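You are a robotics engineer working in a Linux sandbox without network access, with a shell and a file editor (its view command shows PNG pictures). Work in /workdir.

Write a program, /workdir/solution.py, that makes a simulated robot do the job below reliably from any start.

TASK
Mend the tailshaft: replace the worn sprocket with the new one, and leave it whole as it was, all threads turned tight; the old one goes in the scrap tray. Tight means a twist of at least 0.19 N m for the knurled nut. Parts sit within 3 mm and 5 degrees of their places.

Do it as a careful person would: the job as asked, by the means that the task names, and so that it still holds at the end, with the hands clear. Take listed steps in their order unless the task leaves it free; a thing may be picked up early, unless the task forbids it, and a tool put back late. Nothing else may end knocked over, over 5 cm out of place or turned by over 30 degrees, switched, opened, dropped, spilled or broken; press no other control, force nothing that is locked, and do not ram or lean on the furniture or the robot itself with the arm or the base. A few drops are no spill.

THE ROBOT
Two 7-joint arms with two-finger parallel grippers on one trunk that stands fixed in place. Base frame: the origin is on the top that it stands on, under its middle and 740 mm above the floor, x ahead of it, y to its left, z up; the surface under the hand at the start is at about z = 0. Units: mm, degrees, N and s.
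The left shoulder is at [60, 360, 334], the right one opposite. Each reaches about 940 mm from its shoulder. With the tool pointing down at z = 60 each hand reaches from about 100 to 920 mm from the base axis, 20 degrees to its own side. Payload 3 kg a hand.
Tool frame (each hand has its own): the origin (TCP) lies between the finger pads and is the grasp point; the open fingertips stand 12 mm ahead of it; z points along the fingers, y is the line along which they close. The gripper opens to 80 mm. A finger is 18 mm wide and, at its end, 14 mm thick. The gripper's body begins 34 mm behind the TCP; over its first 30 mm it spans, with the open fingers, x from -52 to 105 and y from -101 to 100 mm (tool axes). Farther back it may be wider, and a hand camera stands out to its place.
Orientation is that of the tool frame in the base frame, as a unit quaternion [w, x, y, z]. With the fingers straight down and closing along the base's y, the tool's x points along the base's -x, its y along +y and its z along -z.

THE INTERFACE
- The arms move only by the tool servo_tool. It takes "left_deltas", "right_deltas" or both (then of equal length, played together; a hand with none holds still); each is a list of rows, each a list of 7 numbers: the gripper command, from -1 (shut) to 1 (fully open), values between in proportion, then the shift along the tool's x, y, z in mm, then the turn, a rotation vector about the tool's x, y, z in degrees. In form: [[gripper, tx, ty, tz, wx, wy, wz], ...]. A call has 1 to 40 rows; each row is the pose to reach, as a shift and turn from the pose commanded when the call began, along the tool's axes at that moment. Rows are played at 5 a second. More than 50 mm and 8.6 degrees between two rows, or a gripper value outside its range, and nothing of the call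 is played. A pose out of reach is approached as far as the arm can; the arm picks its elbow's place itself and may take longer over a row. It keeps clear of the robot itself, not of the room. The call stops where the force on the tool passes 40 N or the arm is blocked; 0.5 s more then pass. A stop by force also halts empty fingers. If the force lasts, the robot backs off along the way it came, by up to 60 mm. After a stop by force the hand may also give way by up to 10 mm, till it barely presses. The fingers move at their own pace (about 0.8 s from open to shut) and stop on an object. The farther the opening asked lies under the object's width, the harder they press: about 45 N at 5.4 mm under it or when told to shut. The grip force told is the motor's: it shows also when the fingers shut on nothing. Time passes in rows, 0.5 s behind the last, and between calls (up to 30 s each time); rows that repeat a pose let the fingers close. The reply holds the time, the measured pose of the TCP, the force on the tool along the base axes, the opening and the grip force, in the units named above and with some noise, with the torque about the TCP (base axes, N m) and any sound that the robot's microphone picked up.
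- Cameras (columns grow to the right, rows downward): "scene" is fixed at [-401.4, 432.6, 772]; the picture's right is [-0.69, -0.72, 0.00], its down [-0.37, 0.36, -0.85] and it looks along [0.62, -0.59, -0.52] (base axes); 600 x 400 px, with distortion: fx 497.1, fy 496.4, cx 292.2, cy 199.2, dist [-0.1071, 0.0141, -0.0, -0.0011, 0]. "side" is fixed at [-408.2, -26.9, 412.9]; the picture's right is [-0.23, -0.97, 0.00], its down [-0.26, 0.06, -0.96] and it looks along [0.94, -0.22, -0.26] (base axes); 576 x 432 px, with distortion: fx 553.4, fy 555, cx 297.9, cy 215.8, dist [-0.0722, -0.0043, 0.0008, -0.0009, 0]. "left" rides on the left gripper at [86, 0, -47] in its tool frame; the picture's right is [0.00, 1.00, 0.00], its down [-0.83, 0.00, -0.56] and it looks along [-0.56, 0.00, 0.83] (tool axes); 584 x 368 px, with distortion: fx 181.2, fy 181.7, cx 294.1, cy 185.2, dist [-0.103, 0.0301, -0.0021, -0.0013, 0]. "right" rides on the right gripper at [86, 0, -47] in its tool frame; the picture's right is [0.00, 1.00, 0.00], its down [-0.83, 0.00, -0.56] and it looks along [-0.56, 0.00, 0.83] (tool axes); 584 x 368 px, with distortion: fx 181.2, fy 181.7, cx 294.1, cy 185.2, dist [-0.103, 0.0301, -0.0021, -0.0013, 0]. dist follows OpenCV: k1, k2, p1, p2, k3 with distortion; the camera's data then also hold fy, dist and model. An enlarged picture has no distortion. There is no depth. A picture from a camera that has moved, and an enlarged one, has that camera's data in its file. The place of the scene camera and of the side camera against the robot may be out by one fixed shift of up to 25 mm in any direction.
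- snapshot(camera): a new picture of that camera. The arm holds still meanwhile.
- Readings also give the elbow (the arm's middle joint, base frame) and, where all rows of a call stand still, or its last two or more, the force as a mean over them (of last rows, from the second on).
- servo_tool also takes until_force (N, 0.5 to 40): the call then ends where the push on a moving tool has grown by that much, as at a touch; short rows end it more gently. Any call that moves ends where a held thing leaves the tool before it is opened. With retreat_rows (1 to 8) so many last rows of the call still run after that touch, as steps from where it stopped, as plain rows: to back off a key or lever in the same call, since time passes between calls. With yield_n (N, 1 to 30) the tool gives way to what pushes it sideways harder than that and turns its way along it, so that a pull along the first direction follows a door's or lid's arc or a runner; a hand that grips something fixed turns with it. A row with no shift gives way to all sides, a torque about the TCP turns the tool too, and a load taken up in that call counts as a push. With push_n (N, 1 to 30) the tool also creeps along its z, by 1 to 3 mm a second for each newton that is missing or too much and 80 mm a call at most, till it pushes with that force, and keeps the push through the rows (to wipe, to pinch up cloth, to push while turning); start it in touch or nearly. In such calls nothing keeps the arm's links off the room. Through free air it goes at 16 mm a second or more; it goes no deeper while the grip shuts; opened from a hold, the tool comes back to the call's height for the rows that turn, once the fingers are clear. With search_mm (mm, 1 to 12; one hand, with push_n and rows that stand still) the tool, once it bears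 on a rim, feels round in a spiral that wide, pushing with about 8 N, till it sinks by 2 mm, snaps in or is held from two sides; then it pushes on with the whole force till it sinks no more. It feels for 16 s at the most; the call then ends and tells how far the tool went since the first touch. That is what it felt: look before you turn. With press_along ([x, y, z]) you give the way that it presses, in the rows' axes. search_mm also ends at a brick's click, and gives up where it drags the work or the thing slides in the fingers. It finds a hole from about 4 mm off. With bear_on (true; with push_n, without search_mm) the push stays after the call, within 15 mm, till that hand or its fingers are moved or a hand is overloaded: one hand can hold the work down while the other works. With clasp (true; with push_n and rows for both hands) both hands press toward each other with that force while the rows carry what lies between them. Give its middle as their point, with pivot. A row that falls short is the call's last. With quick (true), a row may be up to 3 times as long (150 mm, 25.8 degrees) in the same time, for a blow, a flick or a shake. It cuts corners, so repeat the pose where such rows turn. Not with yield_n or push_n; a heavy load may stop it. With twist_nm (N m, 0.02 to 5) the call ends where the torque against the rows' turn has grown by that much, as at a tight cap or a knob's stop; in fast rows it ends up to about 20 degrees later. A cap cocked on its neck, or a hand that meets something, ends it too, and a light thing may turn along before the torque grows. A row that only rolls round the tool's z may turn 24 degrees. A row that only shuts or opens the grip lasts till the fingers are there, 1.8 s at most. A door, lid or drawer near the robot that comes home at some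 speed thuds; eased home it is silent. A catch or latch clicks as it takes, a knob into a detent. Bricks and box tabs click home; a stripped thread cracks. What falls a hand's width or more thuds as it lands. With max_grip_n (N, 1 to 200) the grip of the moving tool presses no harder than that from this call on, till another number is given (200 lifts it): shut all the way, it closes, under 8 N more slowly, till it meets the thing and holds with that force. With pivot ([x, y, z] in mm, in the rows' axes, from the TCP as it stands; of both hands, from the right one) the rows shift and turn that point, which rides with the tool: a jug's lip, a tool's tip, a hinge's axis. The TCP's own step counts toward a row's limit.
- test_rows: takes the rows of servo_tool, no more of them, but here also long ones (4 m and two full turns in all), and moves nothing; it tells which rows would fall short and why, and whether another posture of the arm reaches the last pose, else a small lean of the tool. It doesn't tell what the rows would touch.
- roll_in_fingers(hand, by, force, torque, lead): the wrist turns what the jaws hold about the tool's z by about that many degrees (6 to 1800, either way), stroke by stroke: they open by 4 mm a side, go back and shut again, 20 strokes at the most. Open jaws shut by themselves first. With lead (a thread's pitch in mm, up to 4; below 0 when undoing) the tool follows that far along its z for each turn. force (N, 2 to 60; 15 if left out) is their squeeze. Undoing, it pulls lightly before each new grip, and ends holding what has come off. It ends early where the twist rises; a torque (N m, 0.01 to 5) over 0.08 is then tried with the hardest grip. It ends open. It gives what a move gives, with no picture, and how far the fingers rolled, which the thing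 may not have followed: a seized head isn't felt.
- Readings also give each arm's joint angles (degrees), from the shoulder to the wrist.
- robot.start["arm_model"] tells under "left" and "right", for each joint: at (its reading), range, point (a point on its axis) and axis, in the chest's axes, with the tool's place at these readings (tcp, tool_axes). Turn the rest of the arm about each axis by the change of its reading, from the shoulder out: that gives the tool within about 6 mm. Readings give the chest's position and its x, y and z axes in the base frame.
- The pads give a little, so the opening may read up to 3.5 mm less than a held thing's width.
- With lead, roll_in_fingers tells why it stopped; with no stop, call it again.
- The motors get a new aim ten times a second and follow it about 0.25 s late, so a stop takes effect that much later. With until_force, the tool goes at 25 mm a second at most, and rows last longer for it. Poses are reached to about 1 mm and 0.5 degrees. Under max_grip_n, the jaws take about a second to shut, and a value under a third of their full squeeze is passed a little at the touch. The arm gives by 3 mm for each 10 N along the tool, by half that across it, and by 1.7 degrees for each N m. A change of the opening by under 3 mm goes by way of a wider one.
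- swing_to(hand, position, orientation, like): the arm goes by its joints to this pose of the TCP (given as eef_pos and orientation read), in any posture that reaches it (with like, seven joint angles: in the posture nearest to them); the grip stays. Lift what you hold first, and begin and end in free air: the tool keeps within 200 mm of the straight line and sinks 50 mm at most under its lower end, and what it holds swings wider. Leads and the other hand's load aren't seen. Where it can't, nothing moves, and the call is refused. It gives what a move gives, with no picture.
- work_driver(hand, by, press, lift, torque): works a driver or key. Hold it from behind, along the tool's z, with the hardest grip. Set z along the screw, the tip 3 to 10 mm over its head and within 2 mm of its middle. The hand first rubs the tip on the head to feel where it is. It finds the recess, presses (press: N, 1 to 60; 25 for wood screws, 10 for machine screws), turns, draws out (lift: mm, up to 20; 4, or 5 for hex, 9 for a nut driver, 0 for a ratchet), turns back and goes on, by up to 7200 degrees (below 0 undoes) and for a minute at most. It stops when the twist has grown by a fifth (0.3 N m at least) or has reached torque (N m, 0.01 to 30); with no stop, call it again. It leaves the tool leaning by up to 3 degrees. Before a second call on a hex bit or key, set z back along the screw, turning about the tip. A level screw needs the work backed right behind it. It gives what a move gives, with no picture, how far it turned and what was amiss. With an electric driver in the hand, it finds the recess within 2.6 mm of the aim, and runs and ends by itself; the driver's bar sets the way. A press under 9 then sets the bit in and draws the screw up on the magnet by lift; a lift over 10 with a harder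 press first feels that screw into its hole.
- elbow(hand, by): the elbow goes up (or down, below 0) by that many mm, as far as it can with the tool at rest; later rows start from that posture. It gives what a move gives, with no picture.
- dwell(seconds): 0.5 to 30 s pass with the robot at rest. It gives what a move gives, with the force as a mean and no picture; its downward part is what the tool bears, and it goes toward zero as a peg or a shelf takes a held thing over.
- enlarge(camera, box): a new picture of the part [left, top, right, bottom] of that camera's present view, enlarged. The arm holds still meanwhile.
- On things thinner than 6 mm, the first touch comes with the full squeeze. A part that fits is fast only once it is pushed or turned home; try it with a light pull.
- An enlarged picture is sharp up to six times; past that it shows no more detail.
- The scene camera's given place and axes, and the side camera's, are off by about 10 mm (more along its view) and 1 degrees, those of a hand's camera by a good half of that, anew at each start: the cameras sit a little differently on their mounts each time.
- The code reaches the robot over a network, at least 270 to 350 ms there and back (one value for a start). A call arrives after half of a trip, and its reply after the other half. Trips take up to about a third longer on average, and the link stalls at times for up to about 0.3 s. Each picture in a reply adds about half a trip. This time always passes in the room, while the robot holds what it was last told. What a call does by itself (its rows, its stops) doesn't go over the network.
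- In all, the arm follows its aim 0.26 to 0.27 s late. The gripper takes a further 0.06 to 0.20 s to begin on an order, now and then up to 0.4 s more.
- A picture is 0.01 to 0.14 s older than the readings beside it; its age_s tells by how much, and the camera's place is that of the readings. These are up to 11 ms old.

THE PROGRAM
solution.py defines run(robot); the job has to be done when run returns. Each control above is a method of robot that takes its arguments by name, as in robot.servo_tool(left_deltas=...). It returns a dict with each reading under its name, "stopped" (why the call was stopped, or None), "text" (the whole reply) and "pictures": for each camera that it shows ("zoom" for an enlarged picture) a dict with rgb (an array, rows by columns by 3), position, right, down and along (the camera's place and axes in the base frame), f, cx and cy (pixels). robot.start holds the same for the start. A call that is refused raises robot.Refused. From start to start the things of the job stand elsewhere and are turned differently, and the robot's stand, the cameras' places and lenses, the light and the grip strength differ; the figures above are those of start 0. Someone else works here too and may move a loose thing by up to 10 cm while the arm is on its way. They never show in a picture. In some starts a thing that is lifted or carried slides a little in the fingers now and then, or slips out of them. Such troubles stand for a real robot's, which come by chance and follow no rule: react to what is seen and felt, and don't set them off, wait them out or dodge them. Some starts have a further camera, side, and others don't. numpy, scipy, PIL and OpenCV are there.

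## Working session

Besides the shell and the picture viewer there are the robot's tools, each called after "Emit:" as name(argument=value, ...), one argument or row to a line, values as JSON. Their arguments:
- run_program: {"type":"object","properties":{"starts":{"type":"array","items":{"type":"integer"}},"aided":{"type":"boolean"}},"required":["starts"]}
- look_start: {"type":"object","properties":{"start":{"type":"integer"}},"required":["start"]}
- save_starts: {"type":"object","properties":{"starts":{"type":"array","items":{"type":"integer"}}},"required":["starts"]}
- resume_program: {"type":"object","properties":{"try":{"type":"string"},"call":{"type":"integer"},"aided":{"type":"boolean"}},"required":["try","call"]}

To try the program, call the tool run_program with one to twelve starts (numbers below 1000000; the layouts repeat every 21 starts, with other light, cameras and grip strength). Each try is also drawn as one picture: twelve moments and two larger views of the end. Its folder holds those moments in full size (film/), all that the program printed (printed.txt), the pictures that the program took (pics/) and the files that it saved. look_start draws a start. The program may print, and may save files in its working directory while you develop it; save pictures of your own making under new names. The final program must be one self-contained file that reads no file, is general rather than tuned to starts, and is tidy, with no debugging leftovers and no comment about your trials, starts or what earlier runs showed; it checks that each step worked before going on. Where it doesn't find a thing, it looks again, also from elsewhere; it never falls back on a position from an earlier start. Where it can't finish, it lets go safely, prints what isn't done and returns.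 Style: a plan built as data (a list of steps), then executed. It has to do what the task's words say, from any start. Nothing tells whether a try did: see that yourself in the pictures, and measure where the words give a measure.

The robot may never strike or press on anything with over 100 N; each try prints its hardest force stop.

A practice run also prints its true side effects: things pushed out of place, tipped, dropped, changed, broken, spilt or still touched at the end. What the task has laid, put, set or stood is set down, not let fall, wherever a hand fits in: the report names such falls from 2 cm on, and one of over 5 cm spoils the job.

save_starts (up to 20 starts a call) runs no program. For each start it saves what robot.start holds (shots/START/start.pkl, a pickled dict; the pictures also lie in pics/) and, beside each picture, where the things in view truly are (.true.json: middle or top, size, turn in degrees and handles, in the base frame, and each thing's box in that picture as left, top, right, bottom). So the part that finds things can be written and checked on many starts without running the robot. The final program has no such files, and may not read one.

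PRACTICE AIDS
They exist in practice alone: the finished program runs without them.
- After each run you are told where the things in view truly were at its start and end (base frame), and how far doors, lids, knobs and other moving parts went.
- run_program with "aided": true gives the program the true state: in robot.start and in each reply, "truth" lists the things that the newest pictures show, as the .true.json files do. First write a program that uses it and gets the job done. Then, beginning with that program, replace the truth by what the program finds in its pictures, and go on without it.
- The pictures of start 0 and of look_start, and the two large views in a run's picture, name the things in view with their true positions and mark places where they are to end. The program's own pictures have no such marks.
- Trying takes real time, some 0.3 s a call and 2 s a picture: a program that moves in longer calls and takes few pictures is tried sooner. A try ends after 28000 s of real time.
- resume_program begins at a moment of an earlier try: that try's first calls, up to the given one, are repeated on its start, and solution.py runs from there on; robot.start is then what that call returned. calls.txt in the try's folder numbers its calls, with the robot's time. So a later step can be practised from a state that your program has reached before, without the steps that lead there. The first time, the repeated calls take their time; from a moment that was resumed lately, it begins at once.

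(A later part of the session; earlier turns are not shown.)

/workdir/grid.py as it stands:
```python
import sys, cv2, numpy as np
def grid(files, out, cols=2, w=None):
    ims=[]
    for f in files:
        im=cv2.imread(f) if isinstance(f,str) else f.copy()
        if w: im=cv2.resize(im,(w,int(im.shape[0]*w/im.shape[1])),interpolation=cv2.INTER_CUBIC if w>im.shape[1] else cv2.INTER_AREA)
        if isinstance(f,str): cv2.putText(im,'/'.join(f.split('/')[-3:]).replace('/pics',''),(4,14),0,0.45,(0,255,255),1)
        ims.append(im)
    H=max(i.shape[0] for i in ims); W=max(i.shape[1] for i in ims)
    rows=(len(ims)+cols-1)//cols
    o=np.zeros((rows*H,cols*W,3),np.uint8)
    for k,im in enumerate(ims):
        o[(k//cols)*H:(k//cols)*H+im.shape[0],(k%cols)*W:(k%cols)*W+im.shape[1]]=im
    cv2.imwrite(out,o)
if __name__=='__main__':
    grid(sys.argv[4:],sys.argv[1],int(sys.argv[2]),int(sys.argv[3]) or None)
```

View /workdir/viz/g.png

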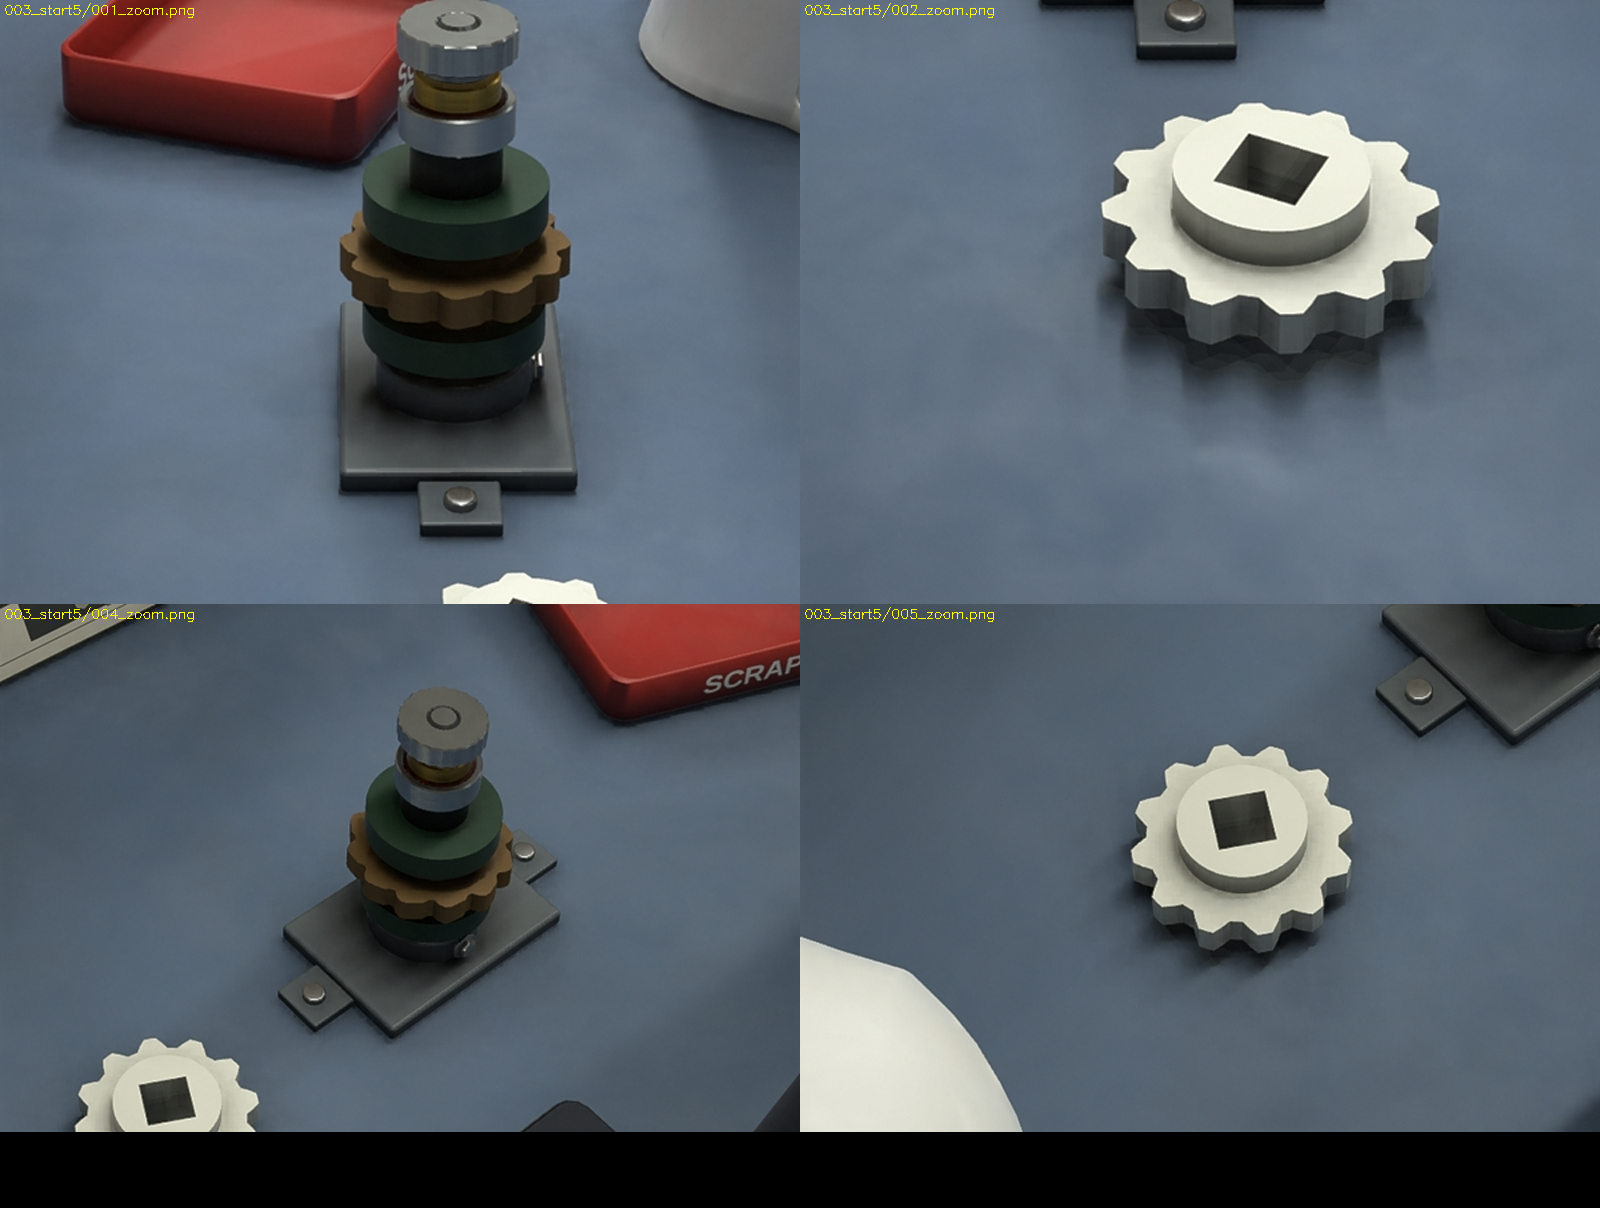

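```bash
cd /workdir; mkdir -p dev; cat > dev/lib0.py <<'EOF'
import numpy as np, cv2, json, pickle
from scipy.spatial.transform import Rotation as Rot
np.set_printoptions(precision=2, suppress=True, linewidth=160)
def q2R(q): return Rot.from_quat([q[1],q[2],q[3],q[0]]).as_matrix()
def R2q(R):
    x,y,z,w=Rot.from_matrix(R).as_quat(); return [float(w),float(x),float(y),float(z)]
def toolR(yaw, tilt=0.0):
    """tool x azimuth = yaw (deg) when pointing down; tilt>0 leans the hand's body toward -x side (camera rises)"""
    a=np.radians(yaw); x=np.array([np.cos(a),np.sin(a),0]); z=np.array([0,0,-1.]); y=np.cross(z,x)
    R=np.stack([x,y,z],1)
    return R@Rot.from_rotvec([0,np.radians(tilt),0]).as_matrix()
def proj(p, X):
    d=np.asarray(X,float)-p['position']
    x,y,z=d@p['right'],d@p['down'],d@p['along']
    x,y=x/z,y/z
    if p.get('dist') is not None:
        k1,k2,p1,p2,k3=p['dist']; r2=x*x+y*y; k=1+k1*r2+k2*r2*r2+k3*r2**3
        x,y=x*k+2*p1*x*y+p2*(r2+2*x*x), y*k+p1*(r2+2*y*y)+2*p2*x*y
    return p['cx']+p['f']*x, p['cy']+p.get('fy',p['f'])*y
class Bot:
    def __init__(s, robot):
        s.r=robot; s.last=robot.start; s.g={'left':1.0,'right':1.0}; s.truth=robot.start.get('truth'); s.cams=dict(robot.start['pictures'])
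    def take(s, r):
        if 'left_eef_pos' in r: s.last=r
        if r.get('truth'): s.truth=r['truth']
        return r
    def pose(s,h): return np.array(s.last[h+'_eef_pos'],float), q2R(s.last[h+'_orientation'])
    def thing(s,name,k=0):
        return sorted([t for t in s.truth if t['name']==name and 'centre' in t],key=lambda t:-t['centre'][2])[k]
    def rows(s,h,p,R,step=40,astep=8,hold=0):
        p0,R0=s.pose(h); d=R0.T@(np.asarray(p,float)-p0); w=np.degrees(Rot.from_matrix(R0.T@R).as_rotvec())
        n=int(max(1,np.ceil(np.linalg.norm(d)/step),np.ceil(np.linalg.norm(w)/astep)))
        rows=[[s.g[h],*map(float,d*(i+1)/n),*map(float,w*(i+1)/n)] for i in range(n)]
        return rows+[rows[-1]]*hold
    def move(s,h,p,R=None,step=40,astep=8,hold=0,**kw):
        if R is None: R=s.pose(h)[1]
        while True:
            rows=s.rows(h,p,R,step,astep,hold)
            r=s.take(s.r.servo_tool(**{h+'_deltas':rows[:40]},**kw))
            if len(rows)<=40 or r['stopped']: break
        if r['stopped']: print('   stopped:',r['stopped'])
        return r
    def grip(s,h,width,n=1,**kw):
        s.g[h]=float(np.clip(width/40-1,-1,1))
        return s.take(s.r.servo_tool(**{h+'_deltas':[[s.g[h],0,0,0,0,0,0]]*n},**kw))
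    def snap(s,c):
        p=s.take(s.r.snapshot(camera=c))['pictures'][c]; s.cams[c]=p; return p
    def zoom(s,c,X,half,cam=None):
        p=cam or s.cams[c]; u,v=proj(p,X); H,W=p['rgb'].shape[:2]; hw=half*W/H
        u=np.clip(u,hw,W-hw); v=np.clip(v,half,H-half)
        return s.take(s.r.enlarge(camera=c,box=[int(u-hw),int(v-half),int(u+hw),int(v+half)]))['pictures']['zoom']
    def show(s,h,tag=''):
        r=s.last; p,R=s.pose(h)
        print(tag,'t',r['t'],'p',p,'z',R[:,2].round(3),'F',r.get(h+'_mean force',r[h+'_wrist_force']),'T',r[h+'_wrist_torque'],'w',r[h+'_gripper_width'],'gf',r[h+'_grip_force'],'q',r[h+'_joint angles'])
    def extra(s,r):
        for l in r['text'].split('\n'):
            if not l.startswith(('t:','left_','right_','chest')): print('    |',l)
EOF
cat > dev/e1.py <<'EOF'
def run(robot):
    b=Bot(robot); h='right'
    print(robot.start['right_orientation'])
    # leaflet from the left hand
    b.move('left',[380,100,330],toolR(180,10)); b.show('left')
    p=b.snap('left')
    for X in ([560,110,200],[560,-10,200],[560,-130,200],[500,100,90],[500,-20,90],[500,-140,90]):
        b.zoom('left',X,50)
    b.move('left',[340,420,380],toolR(180,0))
    # hand shape: right hand in front of the side camera
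    for yaw in (180,270):
        r=b.move(h,[330,-120,250],toolR(yaw)); b.show(h); b.extra(r); print(b.last[h+'_orientation'])
        b.zoom('side',[330,-120,330],130)
        b.zoom('side',[330,-120,290],70)
    b.snap('side'); b.snap('scene')
EOF
cat dev/lib0.py dev/e1.py > solution.py
```

```text
(no output)
```

Emit:
run_program(
  starts=[5],
  aided=true,
)

```text
start 5: the program ran to its end; ended at 18 s after 17 calls; force stops 0; side effects: none; picture: runs/004_start5/film.png
truly, at the start (base frame, mm): guide disc middle [215.0, -100.0, 32.0], turned -90.0 degrees; new sprocket middle [200.0, 51.0, 14.0], turned -117.0 degrees; guide disc middle [215.0, -100.0, 72.0], turned -90.0 degrees; spacer sleeve middle [215.0, -100.0, 86.0], turned -90.0 degrees; shaft bearing middle [215.0, -100.0, 100.0], turned -90.0 degrees; thrust collar middle [215.0, -100.0, 110.0], turned -90.0 degrees; knurled nut middle [215.0, -100.0, 122.0], turned -90.0 degrees; worn sprocket middle [215.0, -100.0, 52.0], turned -90.0 degrees; scrap tray top [276.0, -343.0, 4.0], turned -110.0 degrees; leaflet middle [548.0, -15.0, 133.0], turned -92.0 degrees; scrap tray middle [276.0, -343.0, 15.0], turned -110.0 degrees
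truly, at the end (base frame, mm): guide disc middle [215.0, -100.0, 32.0], turned -90.0 degrees; new sprocket middle [200.0, 51.0, 14.0], turned -117.0 degrees; guide disc middle [215.0, -100.0, 72.0], turned -90.0 degrees; spacer sleeve middle [215.0, -100.0, 86.0], turned -90.0 degrees; shaft bearing middle [215.0, -100.0, 100.0], turned -90.0 degrees; thrust collar middle [215.0, -100.0, 110.0], turned -90.0 degrees; knurled nut middle [215.0, -100.0, 122.0], turned -90.0 degrees; worn sprocket middle [215.0, -100.0, 52.0], turned -90.0 degrees; scrap tray top [276.0, -343.0, 4.0], turned -110.0 degrees; leaflet middle [548.0, -15.0, 133.0], turned -92.0 degrees; scrap tray middle [276.0, -343.0, 15.0], turned -110.0 degrees
[0.0, 0.0, 1.0, 0.0]
 t 1.9 p [380.4  99.3 330.7] z [-0.17  0.   -0.98] F [0.1, -0.4, -0.4] T [-0.04, 0.01, 0.0] w 79.8 gf 0.1 q [32.3, -18.5, 4.0, 137.2, 7.6, 69.5, 32.8]
 t 11.0 p [ 330.2 -118.5  250.5] z [ 0.   -0.01 -1.  ] F [-0.7, -0.9, 0.1] T [-0.02, 0.01, 0.0] w 80.1 gf 0.1 q [11.0, -30.3, 32.3, 157.6, 20.1, 50.7, 26.5]
    | right joints allow a turn about the tool's z of: [120.0, -300.0]
[0.0, 0.0, 1.0, -0.003]
 t 15.3 p [ 329.8 -121.2  249.2] z [ 0.  0. -1.] F [0.0, -0.2, 0.1] T [-0.02, -0.01, 0.0] w 80.1 gf 0.1 q [26.9, -27.5, 15.4, 158.8, 9.8, 48.0, -56.2]
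    | right joints allow a turn about the tool's z of: [210.0, -210.0]
[-0.002, 0.709, -0.705, -0.001]
```

```bash
cd /workdir; ls runs/004_start5/pics | grep png | tr '\n' ' '; python3 grid.py viz/g.png 2 800 runs/004_start5/pics/00{3,4,5,6,7,8}_zoom.png; python3 grid.py viz/g2.png 2 800 runs/004_start5/pics/01*.png
```

```text
000_left.png 000_right.png 000_scene.png 000_side.png 002_left.png 003_zoom.png 004_zoom.png 005_zoom.png 006_zoom.png 007_zoom.png 008_zoom.png 013_zoom.png 014_zoom.png 016_zoom.png 017_zoom.png 019_side.png 020_scene.png 
```

View /workdir/viz/g.png

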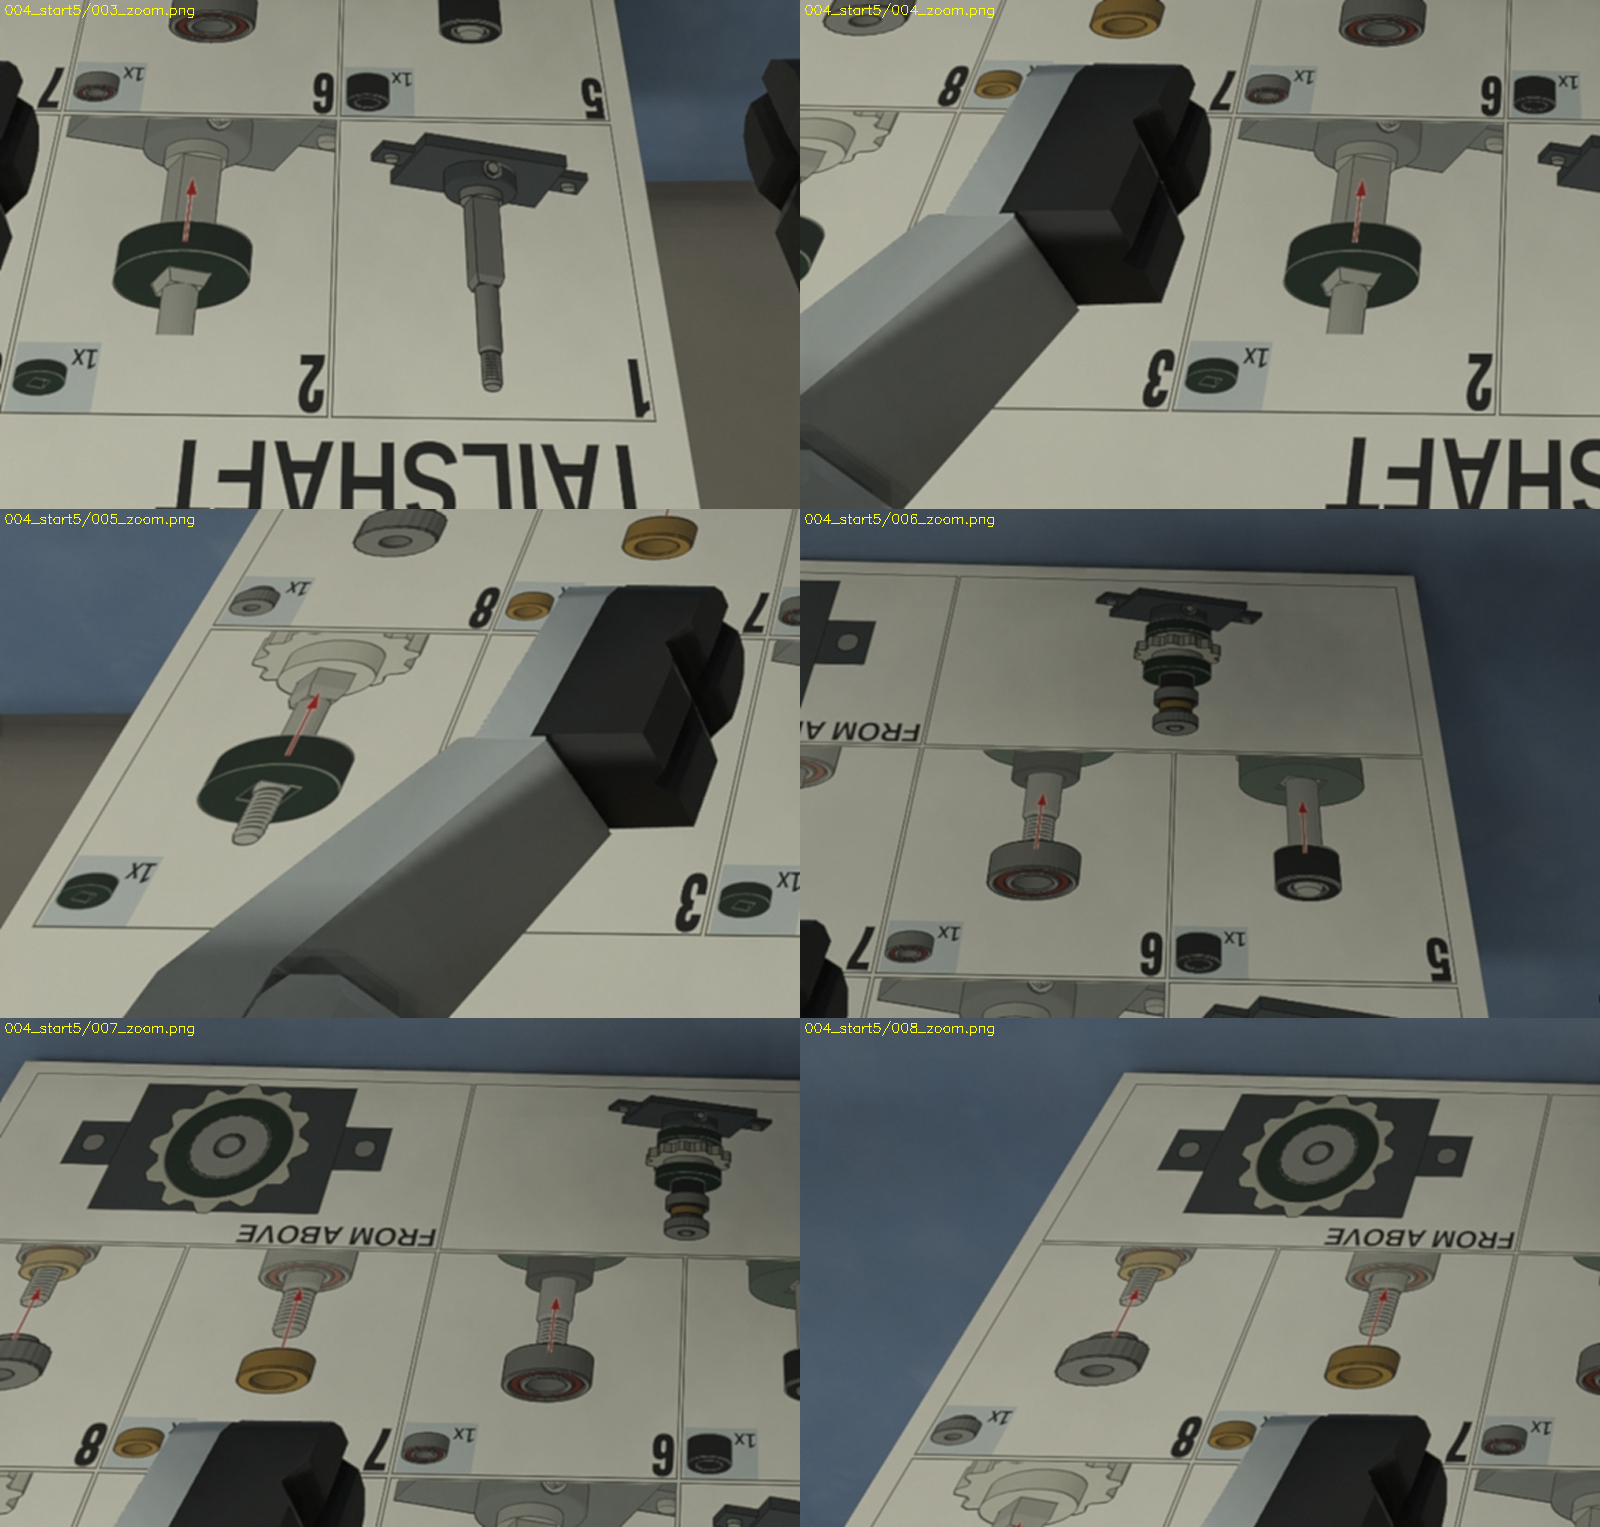

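View /workdir/viz/g2.png

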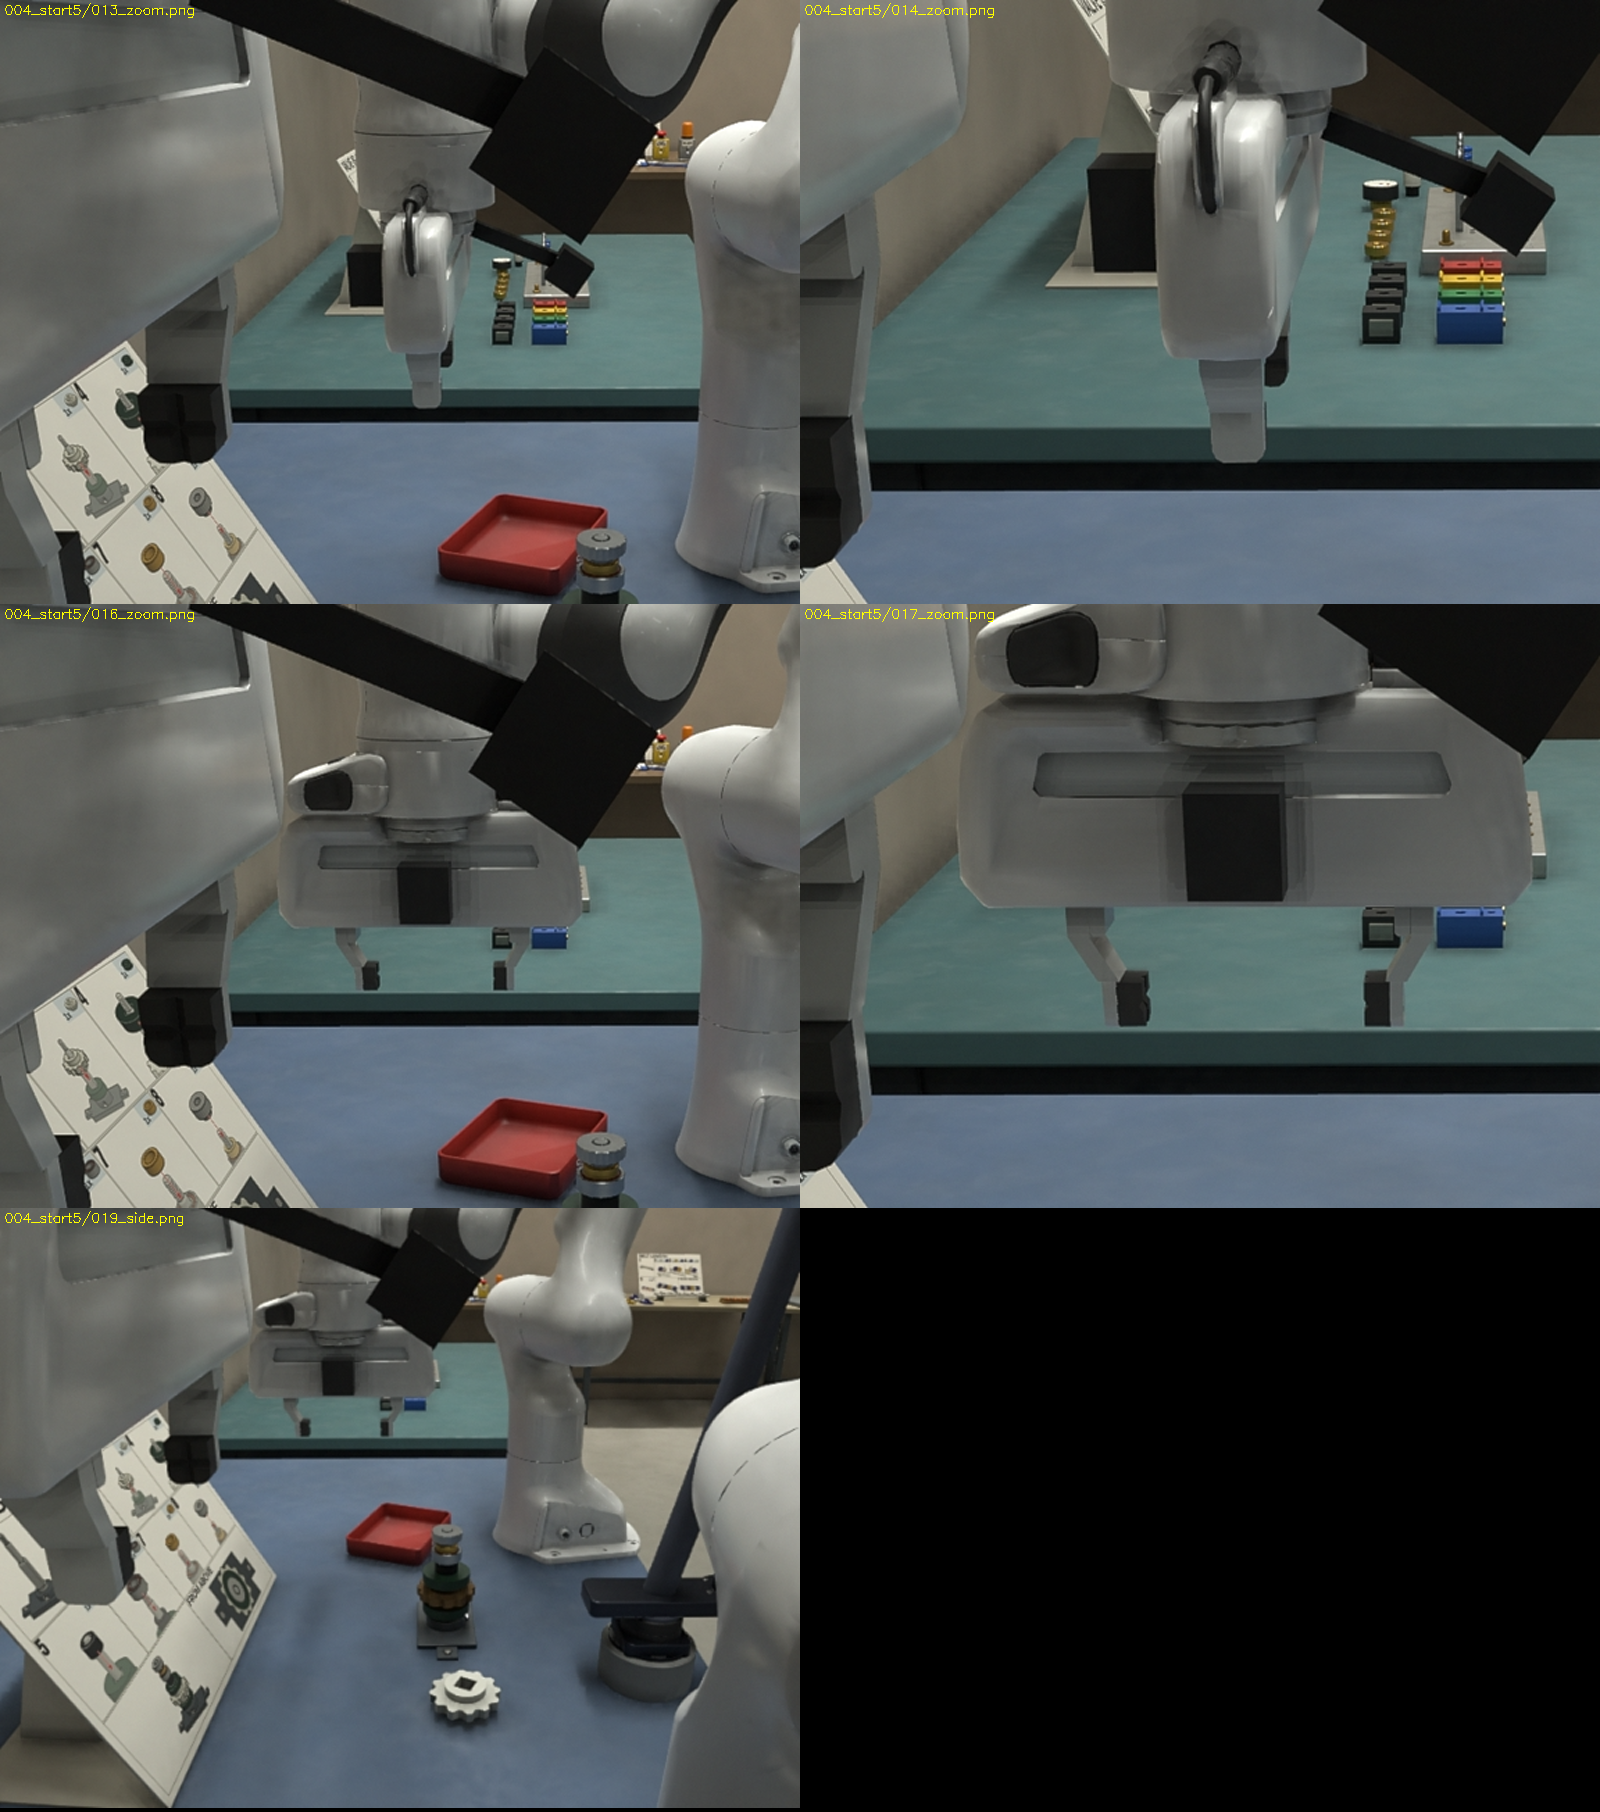

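```bash
cd /workdir; cat > dev/e2.py <<'EOF'
def run(robot):
    b=Bot(robot); h='right'
    S=np.array([215.,-100.,0]); up=np.array([0,0,1.])
    b.move('left',[420,420,420],toolR(180,0))
    R=toolR(90)
    b.move(h,S+up*260,R); b.show(h)
    b.move(h,S+up*170,R); b.show(h)
    b.snap(h); b.zoom(h,S+up*130,40)
    b.grip(h,50)
    b.move(h,S+up*128,R,step=15,until_force=5); b.show(h)
    b.move(h,S+up*128,R,hold=2); b.show(h)
    r=b.grip(h,0,max_grip_n=20); b.show(h); b.extra(r)
    r=b.take(robot.dwell(seconds=0.5)); b.show(h)
    for k in range(4):
        r=b.take(robot.roll_in_fingers(hand=h,by=-1080,force=30,lead=-1.5)); b.show(h); b.extra(r); print(r['stopped'])
        b.zoom('side',S+up*125,36)
        print(b.thing('knurled nut'))
        if r[h+'_grip_force']>5: break
EOF
cat dev/lib0.py dev/e2.py > solution.py
```

```text
(no output)
```

Emit:
run_program(
  starts=[5],
  aided=true,
)

```text
start 5: the program ran to its end; ended at 188 s after 16 calls; force stops 0; side effects: ts nut is still touched; picture: runs/005_start5/film.png
truly, at the start (base frame, mm): guide disc middle [215.0, -100.0, 32.0], turned -90.0 degrees; new sprocket middle [200.0, 51.0, 14.0], turned -117.0 degrees; guide disc middle [215.0, -100.0, 72.0], turned -90.0 degrees; spacer sleeve middle [215.0, -100.0, 86.0], turned -90.0 degrees; shaft bearing middle [215.0, -100.0, 100.0], turned -90.0 degrees; thrust collar middle [215.0, -100.0, 110.0], turned -90.0 degrees; knurled nut middle [215.0, -100.0, 122.0], turned -90.0 degrees; worn sprocket middle [215.0, -100.0, 52.0], turned -90.0 degrees; scrap tray top [276.0, -343.0, 4.0], turned -110.0 degrees; leaflet middle [548.0, -15.0, 133.0], turned -92.0 degrees; scrap tray middle [276.0, -343.0, 15.0], turned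 -110.0 degrees
truly, at the end (base frame, mm): guide disc middle [215.0, -100.0, 32.0], turned -90.0 degrees; new sprocket middle [200.0, 51.0, 14.0], turned -117.0 degrees; guide disc middle [215.0, -100.0, 72.0], turned -90.0 degrees; spacer sleeve middle [215.0, -100.0, 86.0], turned -90.0 degrees; shaft bearing middle [215.0, -100.0, 100.0], turned -90.0 degrees; thrust collar middle [215.0, -100.0, 110.0], turned -90.0 degrees; knurled nut middle [215.0, -100.0, 138.0], turned -77.0 degrees; worn sprocket middle [215.0, -100.0, 52.0], turned -90.0 degrees; scrap tray top [276.0, -343.0, 4.0], turned -110.0 degrees; scrap tray middle [276.0, -343.0, 15.0], turned -110.0 degrees; leaflet middle [548.0, -15.0, 133.0], turned -92.0 degrees
 t 6.4 p [ 213.3 -101.1  259.2] z [ 0. -0. -1.] F [0.3, 0.1, 0.4] T [0.0, 0.02, 0.04] w 80.1 gf 0.1 q [2.0, -69.5, 56.9, 162.6, 52.8, 79.5, 106.8]
 t 7.9 p [218.2 -98.3 170.6] z [-0. -0. -1.] F [0.3, -0.3, 0.1] T [-0.03, -0.04, 0.0] w 80.1 gf 0.1 q [-1.4, -61.2, 73.9, 166.3, 67.3, 65.8, 103.1]
 t 13.0 p [ 213.8 -100.6  128.2] z [ 0.  0. -1.] F [-0.8, -0.1, -0.5] T [0.02, -0.01, 0.03] w 50.1 gf 0.2 q [-4.5, -57.3, 83.8, 167.0, 75.9, 59.6, 100.5]
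 t 14.5 p [214.3 -99.5 128.3] z [ 0.  0. -1.] F [-0.1, 0.15, -0.04] T [0.0, 0.0, 0.02] w 50.1 gf 0.1 q [-4.9, -57.2, 84.0, 166.8, 75.9, 59.5, 100.4]
 t 16.2 p [214.8 -99.5 128.4] z [ 0.  0. -1.] F [1.5, -0.45, 0.0] T [0.02, 0.05, 0.03] w 35.8 gf 18.6 q [-4.9, -57.2, 84.0, 166.7, 75.9, 59.4, 100.4]
    | right joints allow a turn about the tool's z of: [20.0, -360.0]
 t 17.6 p [214.8 -99.5 128.4] z [ 0.  0. -1.] F [2.94, -1.53, 0.18] T [0.04, 0.02, 0.02] w 35.8 gf 18.7 q [-4.9, -57.2, 84.0, 166.7, 75.9, 59.5, 100.4]
 t 79.4 p [ 215.2 -100.   131.9] z [ 0.   -0.01 -1.  ] F [0.05, -0.09, 0.03] T [0.01, -0.04, 0.04] w 54.8 gf 0.1 q [53.3, -16.6, 7.6, 173.4, 4.5, 23.3, -163.8]
    | fingers rolled: -851.0
    | strokes: 6
None
{'name': 'knurled nut', 'centre': [215.0, -100.0, 126.0], 'size': [36.0, 36.0, 15.0], 'yaw': 41.0, 'tilt': 0, 'foot_top_z': [119.0, 134.0]}
 t 155.5 p [215.1 -99.9 136.1] z [-0.    0.01 -1.  ] F [-0.19, 0.01, 0.1] T [0.01, 0.0, 0.0] w 54.8 gf 0.2 q [78.8, -19.0, -25.7, 173.3, -19.0, 24.7, -209.6]
    | fingers rolled: -960.0
    | strokes: 6
None
{'name': 'knurled nut', 'centre': [215.0, -100.0, 131.0], 'size': [36.0, 36.0, 15.0], 'yaw': -77.0, 'tilt': 0, 'foot_top_z': [124.0, 139.0]}
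 t 187.7 p [ 214.7 -100.2  141.3] z [-0.01  0.01 -1.  ] F [-0.9, 0.4, -1.2] T [-0.03, 0.04, -0.03] w 35.5 gf 32.4 q [84.8, -21.5, -33.7, 172.9, -25.0, 27.3, -205.6]
    | fingers rolled: -360.0
    | strokes: 3
    | stopped: it has come off its thread and is still held
it has come off its thread and is still held
{'name': 'knurled nut', 'centre': [215.0, -100.0, 138.0], 'size': [36.0, 36.0, 15.0], 'yaw': -77.0, 'tilt': 0, 'foot_top_z': [130.0, 145.0]}
```

```bash
cd /workdir; d=$(ls -d runs/* | tail -1); cat $d/printed.txt; cat $d/calls.txt;  python3 grid.py viz/g.png 3 600 $(ls $d/pics/*.png | grep -v 000_)
```

```text
 t 6.4 p [ 213.3 -101.1  259.2] z [ 0. -0. -1.] F [0.3, 0.1, 0.4] T [0.0, 0.02, 0.04] w 80.1 gf 0.1 q [2.0, -69.5, 56.9, 162.6, 52.8, 79.5, 106.8]
 t 7.9 p [218.2 -98.3 170.6] z [-0. -0. -1.] F [0.3, -0.3, 0.1] T [-0.03, -0.04, 0.0] w 80.1 gf 0.1 q [-1.4, -61.2, 73.9, 166.3, 67.3, 65.8, 103.1]
 t 13.0 p [ 213.8 -100.6  128.2] z [ 0.  0. -1.] F [-0.8, -0.1, -0.5] T [0.02, -0.01, 0.03] w 50.1 gf 0.2 q [-4.5, -57.3, 83.8, 167.0, 75.9, 59.6, 100.5]
 t 14.5 p [214.3 -99.5 128.3] z [ 0.  0. -1.] F [-0.1, 0.15, -0.04] T [0.0, 0.0, 0.02] w 50.1 gf 0.1 q [-4.9, -57.2, 84.0, 166.8, 75.9, 59.5, 100.4]
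 t 16.2 p [214.8 -99.5 128.4] z [ 0.  0. -1.] F [1.5, -0.45, 0.0] T [0.02, 0.05, 0.03] w 35.8 gf 18.6 q [-4.9, -57.2, 84.0, 166.7, 75.9, 59.4, 100.4]
    | right joints allow a turn about the tool's z of: [20.0, -360.0]
 t 17.6 p [214.8 -99.5 128.4] z [ 0.  0. -1.] F [2.94, -1.53, 0.18] T [0.04, 0.02, 0.02] w 35.8 gf 18.7 q [-4.9, -57.2, 84.0, 166.7, 75.9, 59.5, 100.4]
 t 79.4 p [ 215.2 -100.   131.9] z [ 0.   -0.01 -1.  ] F [0.05, -0.09, 0.03] T [0.01, -0.04, 0.04] w 54.8 gf 0.1 q [53.3, -16.6, 7.6, 173.4, 4.5, 23.3, -163.8]
    | fingers rolled: -851.0
    | strokes: 6
None
{'name': 'knurled nut', 'centre': [215.0, -100.0, 126.0], 'size': [36.0, 36.0, 15.0], 'yaw': 41.0, 'tilt': 0, 'foot_top_z': [119.0, 134.0]}
 t 155.5 p [215.1 -99.9 136.1] z [-0.    0.01 -1.  ] F [-0.19, 0.01, 0.1] T [0.01, 0.0, 0.0] w 54.8 gf 0.2 q [78.8, -19.0, -25.7, 173.3, -19.0, 24.7, -209.6]
    | fingers rolled: -960.0
    | strokes: 6
None
{'name': 'knurled nut', 'centre': [215.0, -100.0, 131.0], 'size': [36.0, 36.0, 15.0], 'yaw': -77.0, 'tilt': 0, 'foot_top_z': [124.0, 139.0]}
 t 187.7 p [ 214.7 -100.2  141.3] z [-0.01  0.01 -1.  ] F [-0.9, 0.4, -1.2] T [-0.03, 0.04, -0.03] w 35.5 gf 32.4 q [84.8, -21.5, -33.7, 172.9, -25.0, 27.3, -205.6]
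    | fingers rolled: -360.0
    | strokes: 3
    | stopped: it has come off its thread and is still held
it has come off its thread and is still held
{'name': 'knurled nut', 'centre': [215.0, -100.0, 138.0], 'size': [36.0, 36.0, 15.0], 'yaw': -77.0, 'tilt': 0, 'foot_top_z': [130.0, 145.0]}
1 3.1 s servo_tool
2 6.4 s servo_tool
3 7.9 s servo_tool
4 8.3 s snapshot
5 8.8 s enlarge
6 10.4 s servo_tool
7 13.0 s servo_tool
8 14.5 s servo_tool
9 16.2 s servo_tool
10 17.6 s dwell
11 79.4 s roll_in_fingers
12 79.8 s enlarge
13 155.5 s roll_in_fingers
14 155.8 s enlarge
15 187.7 s roll_in_fingers
16 188.1 s enlarge
```

View /workdir/viz/g.png

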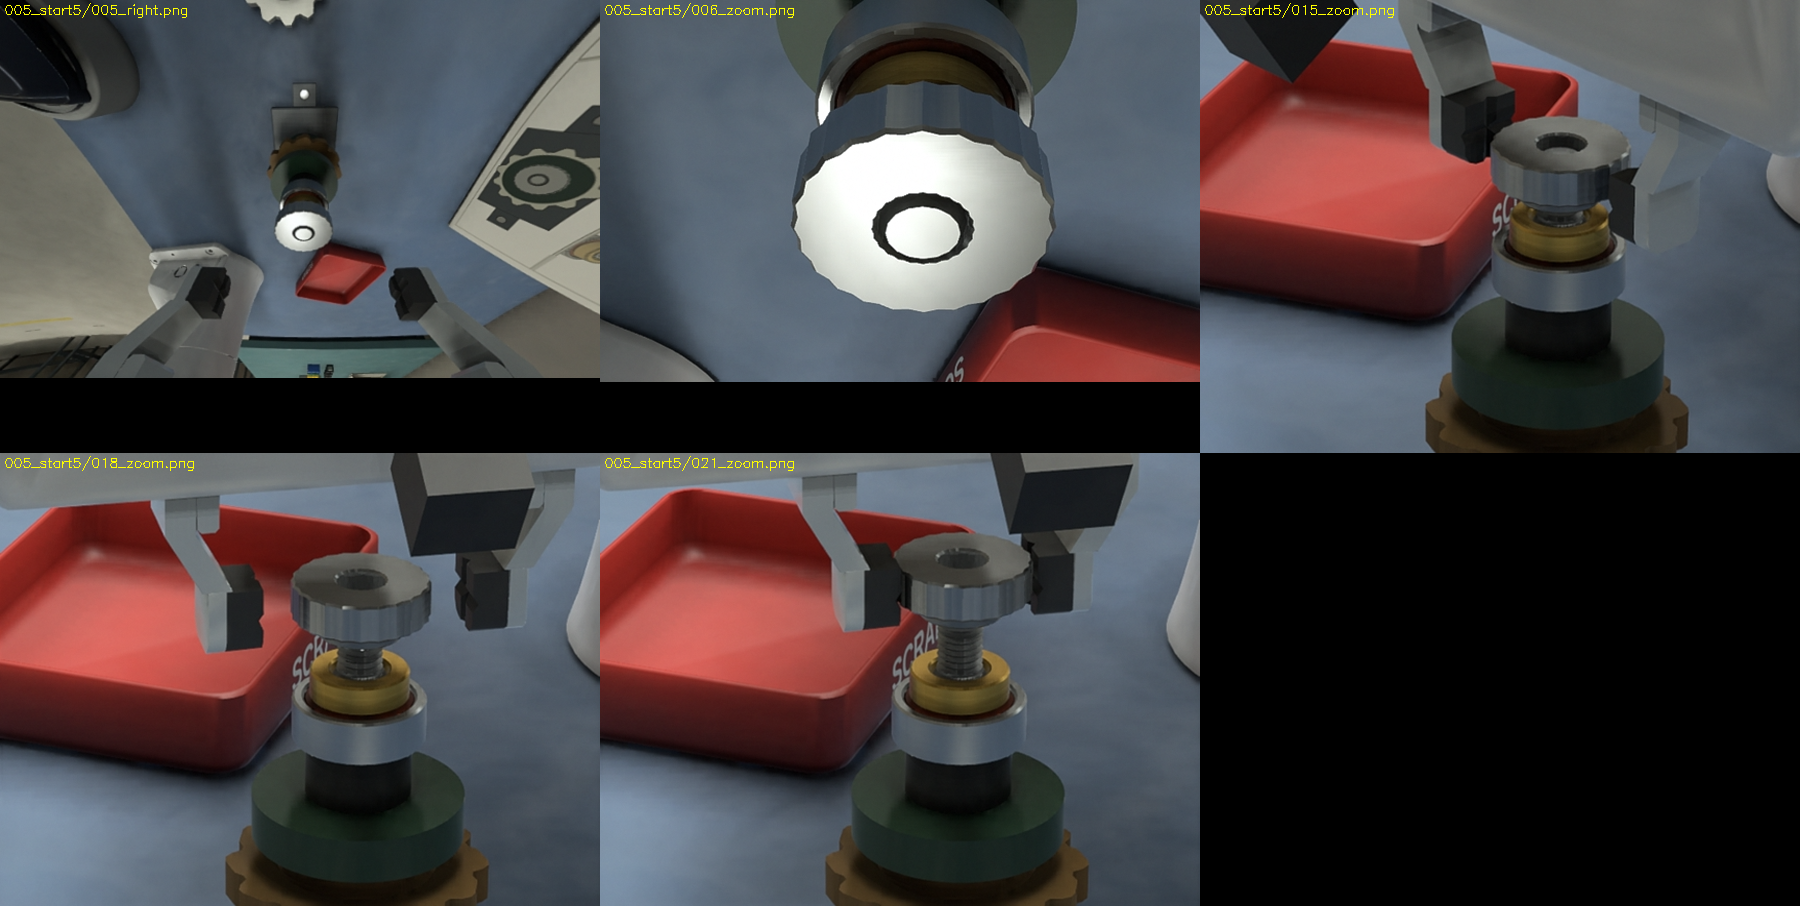

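```bash
cd /workdir
cat > dev/lib1.py <<'EOF'
UP=np.array([0,0,1.])
class Bot2(Bot):
    def __init__(s,robot):
        Bot.__init__(s,robot); s.cmd={h:s.pose(h) for h in ('left','right')}
        for h in s.g: s.g[h]=-1.0 if s.last[h+'_grip_force']>5 else s.last[h+'_gripper_width']/40-1
        for h in s.g: s.g[h]=float(np.clip(s.g[h],-1,1))
    def sync(s,h):
        s.take(s.r.dwell(seconds=0.5)); s.cmd[h]=s.pose(h)
    def rows(s,h,p,R,step=40,astep=8,hold=0):
        p0,R0=s.cmd[h]; d=R0.T@(np.asarray(p,float)-p0); w=np.degrees(Rot.from_matrix(R0.T@R).as_rotvec())
        n=int(max(1,np.ceil(np.linalg.norm(d)/step),np.ceil(np.linalg.norm(w)/astep)))
        rows=[[s.g[h],*map(float,d*(i+1)/n),*map(float,w*(i+1)/n)] for i in range(n)]
        return rows+[rows[-1]]*hold
    def move(s,h,p,R=None,step=40,astep=8,hold=0,**kw):
        if R is None: R=s.cmd[h][1]
        while True:
            rows=s.rows(h,p,R,step,astep,hold)
            r=s.take(s.r.servo_tool(**{h+'_deltas':rows[:40]},**kw))
            p0,R0=s.cmd[h]; l=rows[:40][-1]
            s.cmd[h]=(p0+R0@np.array(l[1:4]),R0@Rot.from_rotvec(np.radians(l[4:])).as_matrix())
            if len(rows)<=40 or r['stopped']: break
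        if r['stopped'] or 'push_n' in kw or 'yield_n' in kw:
            print('   stopped:',r['stopped']); s.show(h,'   at'); s.sync(h)
        return r
    def rel(s,h,d,**kw): return s.move(h,s.cmd[h][0]+np.array(d,float),**kw)
    def swing(s,h,p,R,like=None):
        kw={'like':like} if like is not None else {}
        r=s.take(s.r.swing_to(hand=h,position=[float(x) for x in p],orientation=R2q(R),**kw)); s.cmd[h]=(np.array(p,float),R); return r
    def tr(s,name,k=0):
        t=s.thing(name,k); print('      truth',name,t['centre'],'yaw',t['yaw'],'tilt',t['tilt'])
    def show(s,h,tag=''):
        r=s.last; p,R=s.pose(h)
        print(tag,'t',r['t'],'p',p,'F',r.get(h+'_mean force',r[h+'_wrist_force']),'w',r[h+'_gripper_width'],'gf',r[h+'_grip_force'],'q',[round(x) for x in r[h+'_joint angles']])
EOF
cat > dev/e3.py <<'EOF'
def run(robot):
    b=Bot2(robot); h='right'
    S=np.array([215.,-100.,0])
    b.rel(h,[0,0,30]); b.move(h,[330,-190,170]); b.move(h,[330,-190,25]); b.show(h)
    b.move(h,[330,-190,0],step=3,until_force=3); b.show(h,'nut down')
    b.grip(h,55); b.rel(h,[0,0,200]); b.move(h,[380,-460,380],toolR(270))
    h='left'; R=toolR(135)
    b.move(h,[300,50,330],R); b.show(h)
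    for name,z,w,spot in (('thrust collar',119.3,26,(340,-110)),('shaft bearing',107.5,35,(340,-40)),('spacer sleeve',98.5,28,(340,30))):
        b.g[h]=(w+16)/40-1
        b.move(h,S+UP*165,hold=1); b.snap(h); b.zoom(h,S+UP*110,40)
        b.move(h,S+UP*z,step=10,hold=1); b.show(h,name)
        b.grip(h,0,max_grip_n=20); b.show(h,' grip')
        b.move(h,S+UP*165,step=8,hold=1); b.show(h,' up'); b.tr(name)
        b.snap(h); b.zoom(h,b.cmd[h][0]-UP*8,45)
        b.move(h,[*spot,165]); b.move(h,[*spot,30]); b.move(h,[*spot,0],step=3,until_force=3); b.show(h,' down')
        b.grip(h,w+16); b.rel(h,[0,0,50],hold=1); b.snap(h); b.zoom(h,[*spot,10],40); b.tr(name); b.move(h,[*spot,170])
    b.g[h]=1.0
    R=toolR(-90,45); fw=np.array([0,-1.,0])
    b.move(h,[260,60,260],toolR(200)); b.move(h,S+UP*190,R,hold=1); b.show(h,'tilted')
    b.snap(h); b.zoom(h,S+UP*100,40)
    for name,z,spot in (('guide disc',81.5,(330,130)),('worn sprocket',56,(310,240))):
        P=S-fw*2.5
        b.move(h,P+UP*150); b.move(h,P+UP*z,step=5,until_force=4); b.show(h,name)
        b.zoom('side',S+UP*100,60); b.zoom('scene',S+UP*100,60); b.snap(h); b.zoom(h,S+UP*z,70)
        b.grip(h,0,max_grip_n=30); b.show(h,' grip')
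        b.move(h,P+UP*175,step=4,until_force=15); b.show(h,' up'); b.snap(h); b.zoom(h,S+UP*170,70);  b.tr(name)
        b.move(h,[*spot,175]); b.move(h,[*spot,40]); b.move(h,[*spot,0],step=3,until_force=3); b.show(h,' down')
        b.grip(h,80); b.rel(h,[0,0,50],hold=1); b.snap(h); b.zoom(h,[*spot,10],50); b.tr(name); b.move(h,[*spot,190])
        b.move(h,S+UP*190,hold=1); b.snap(h); b.zoom(h,S+UP*100,40)
EOF
cat dev/lib0.py dev/lib1.py dev/e3.py > solution.py
```

```text
(no output)
```

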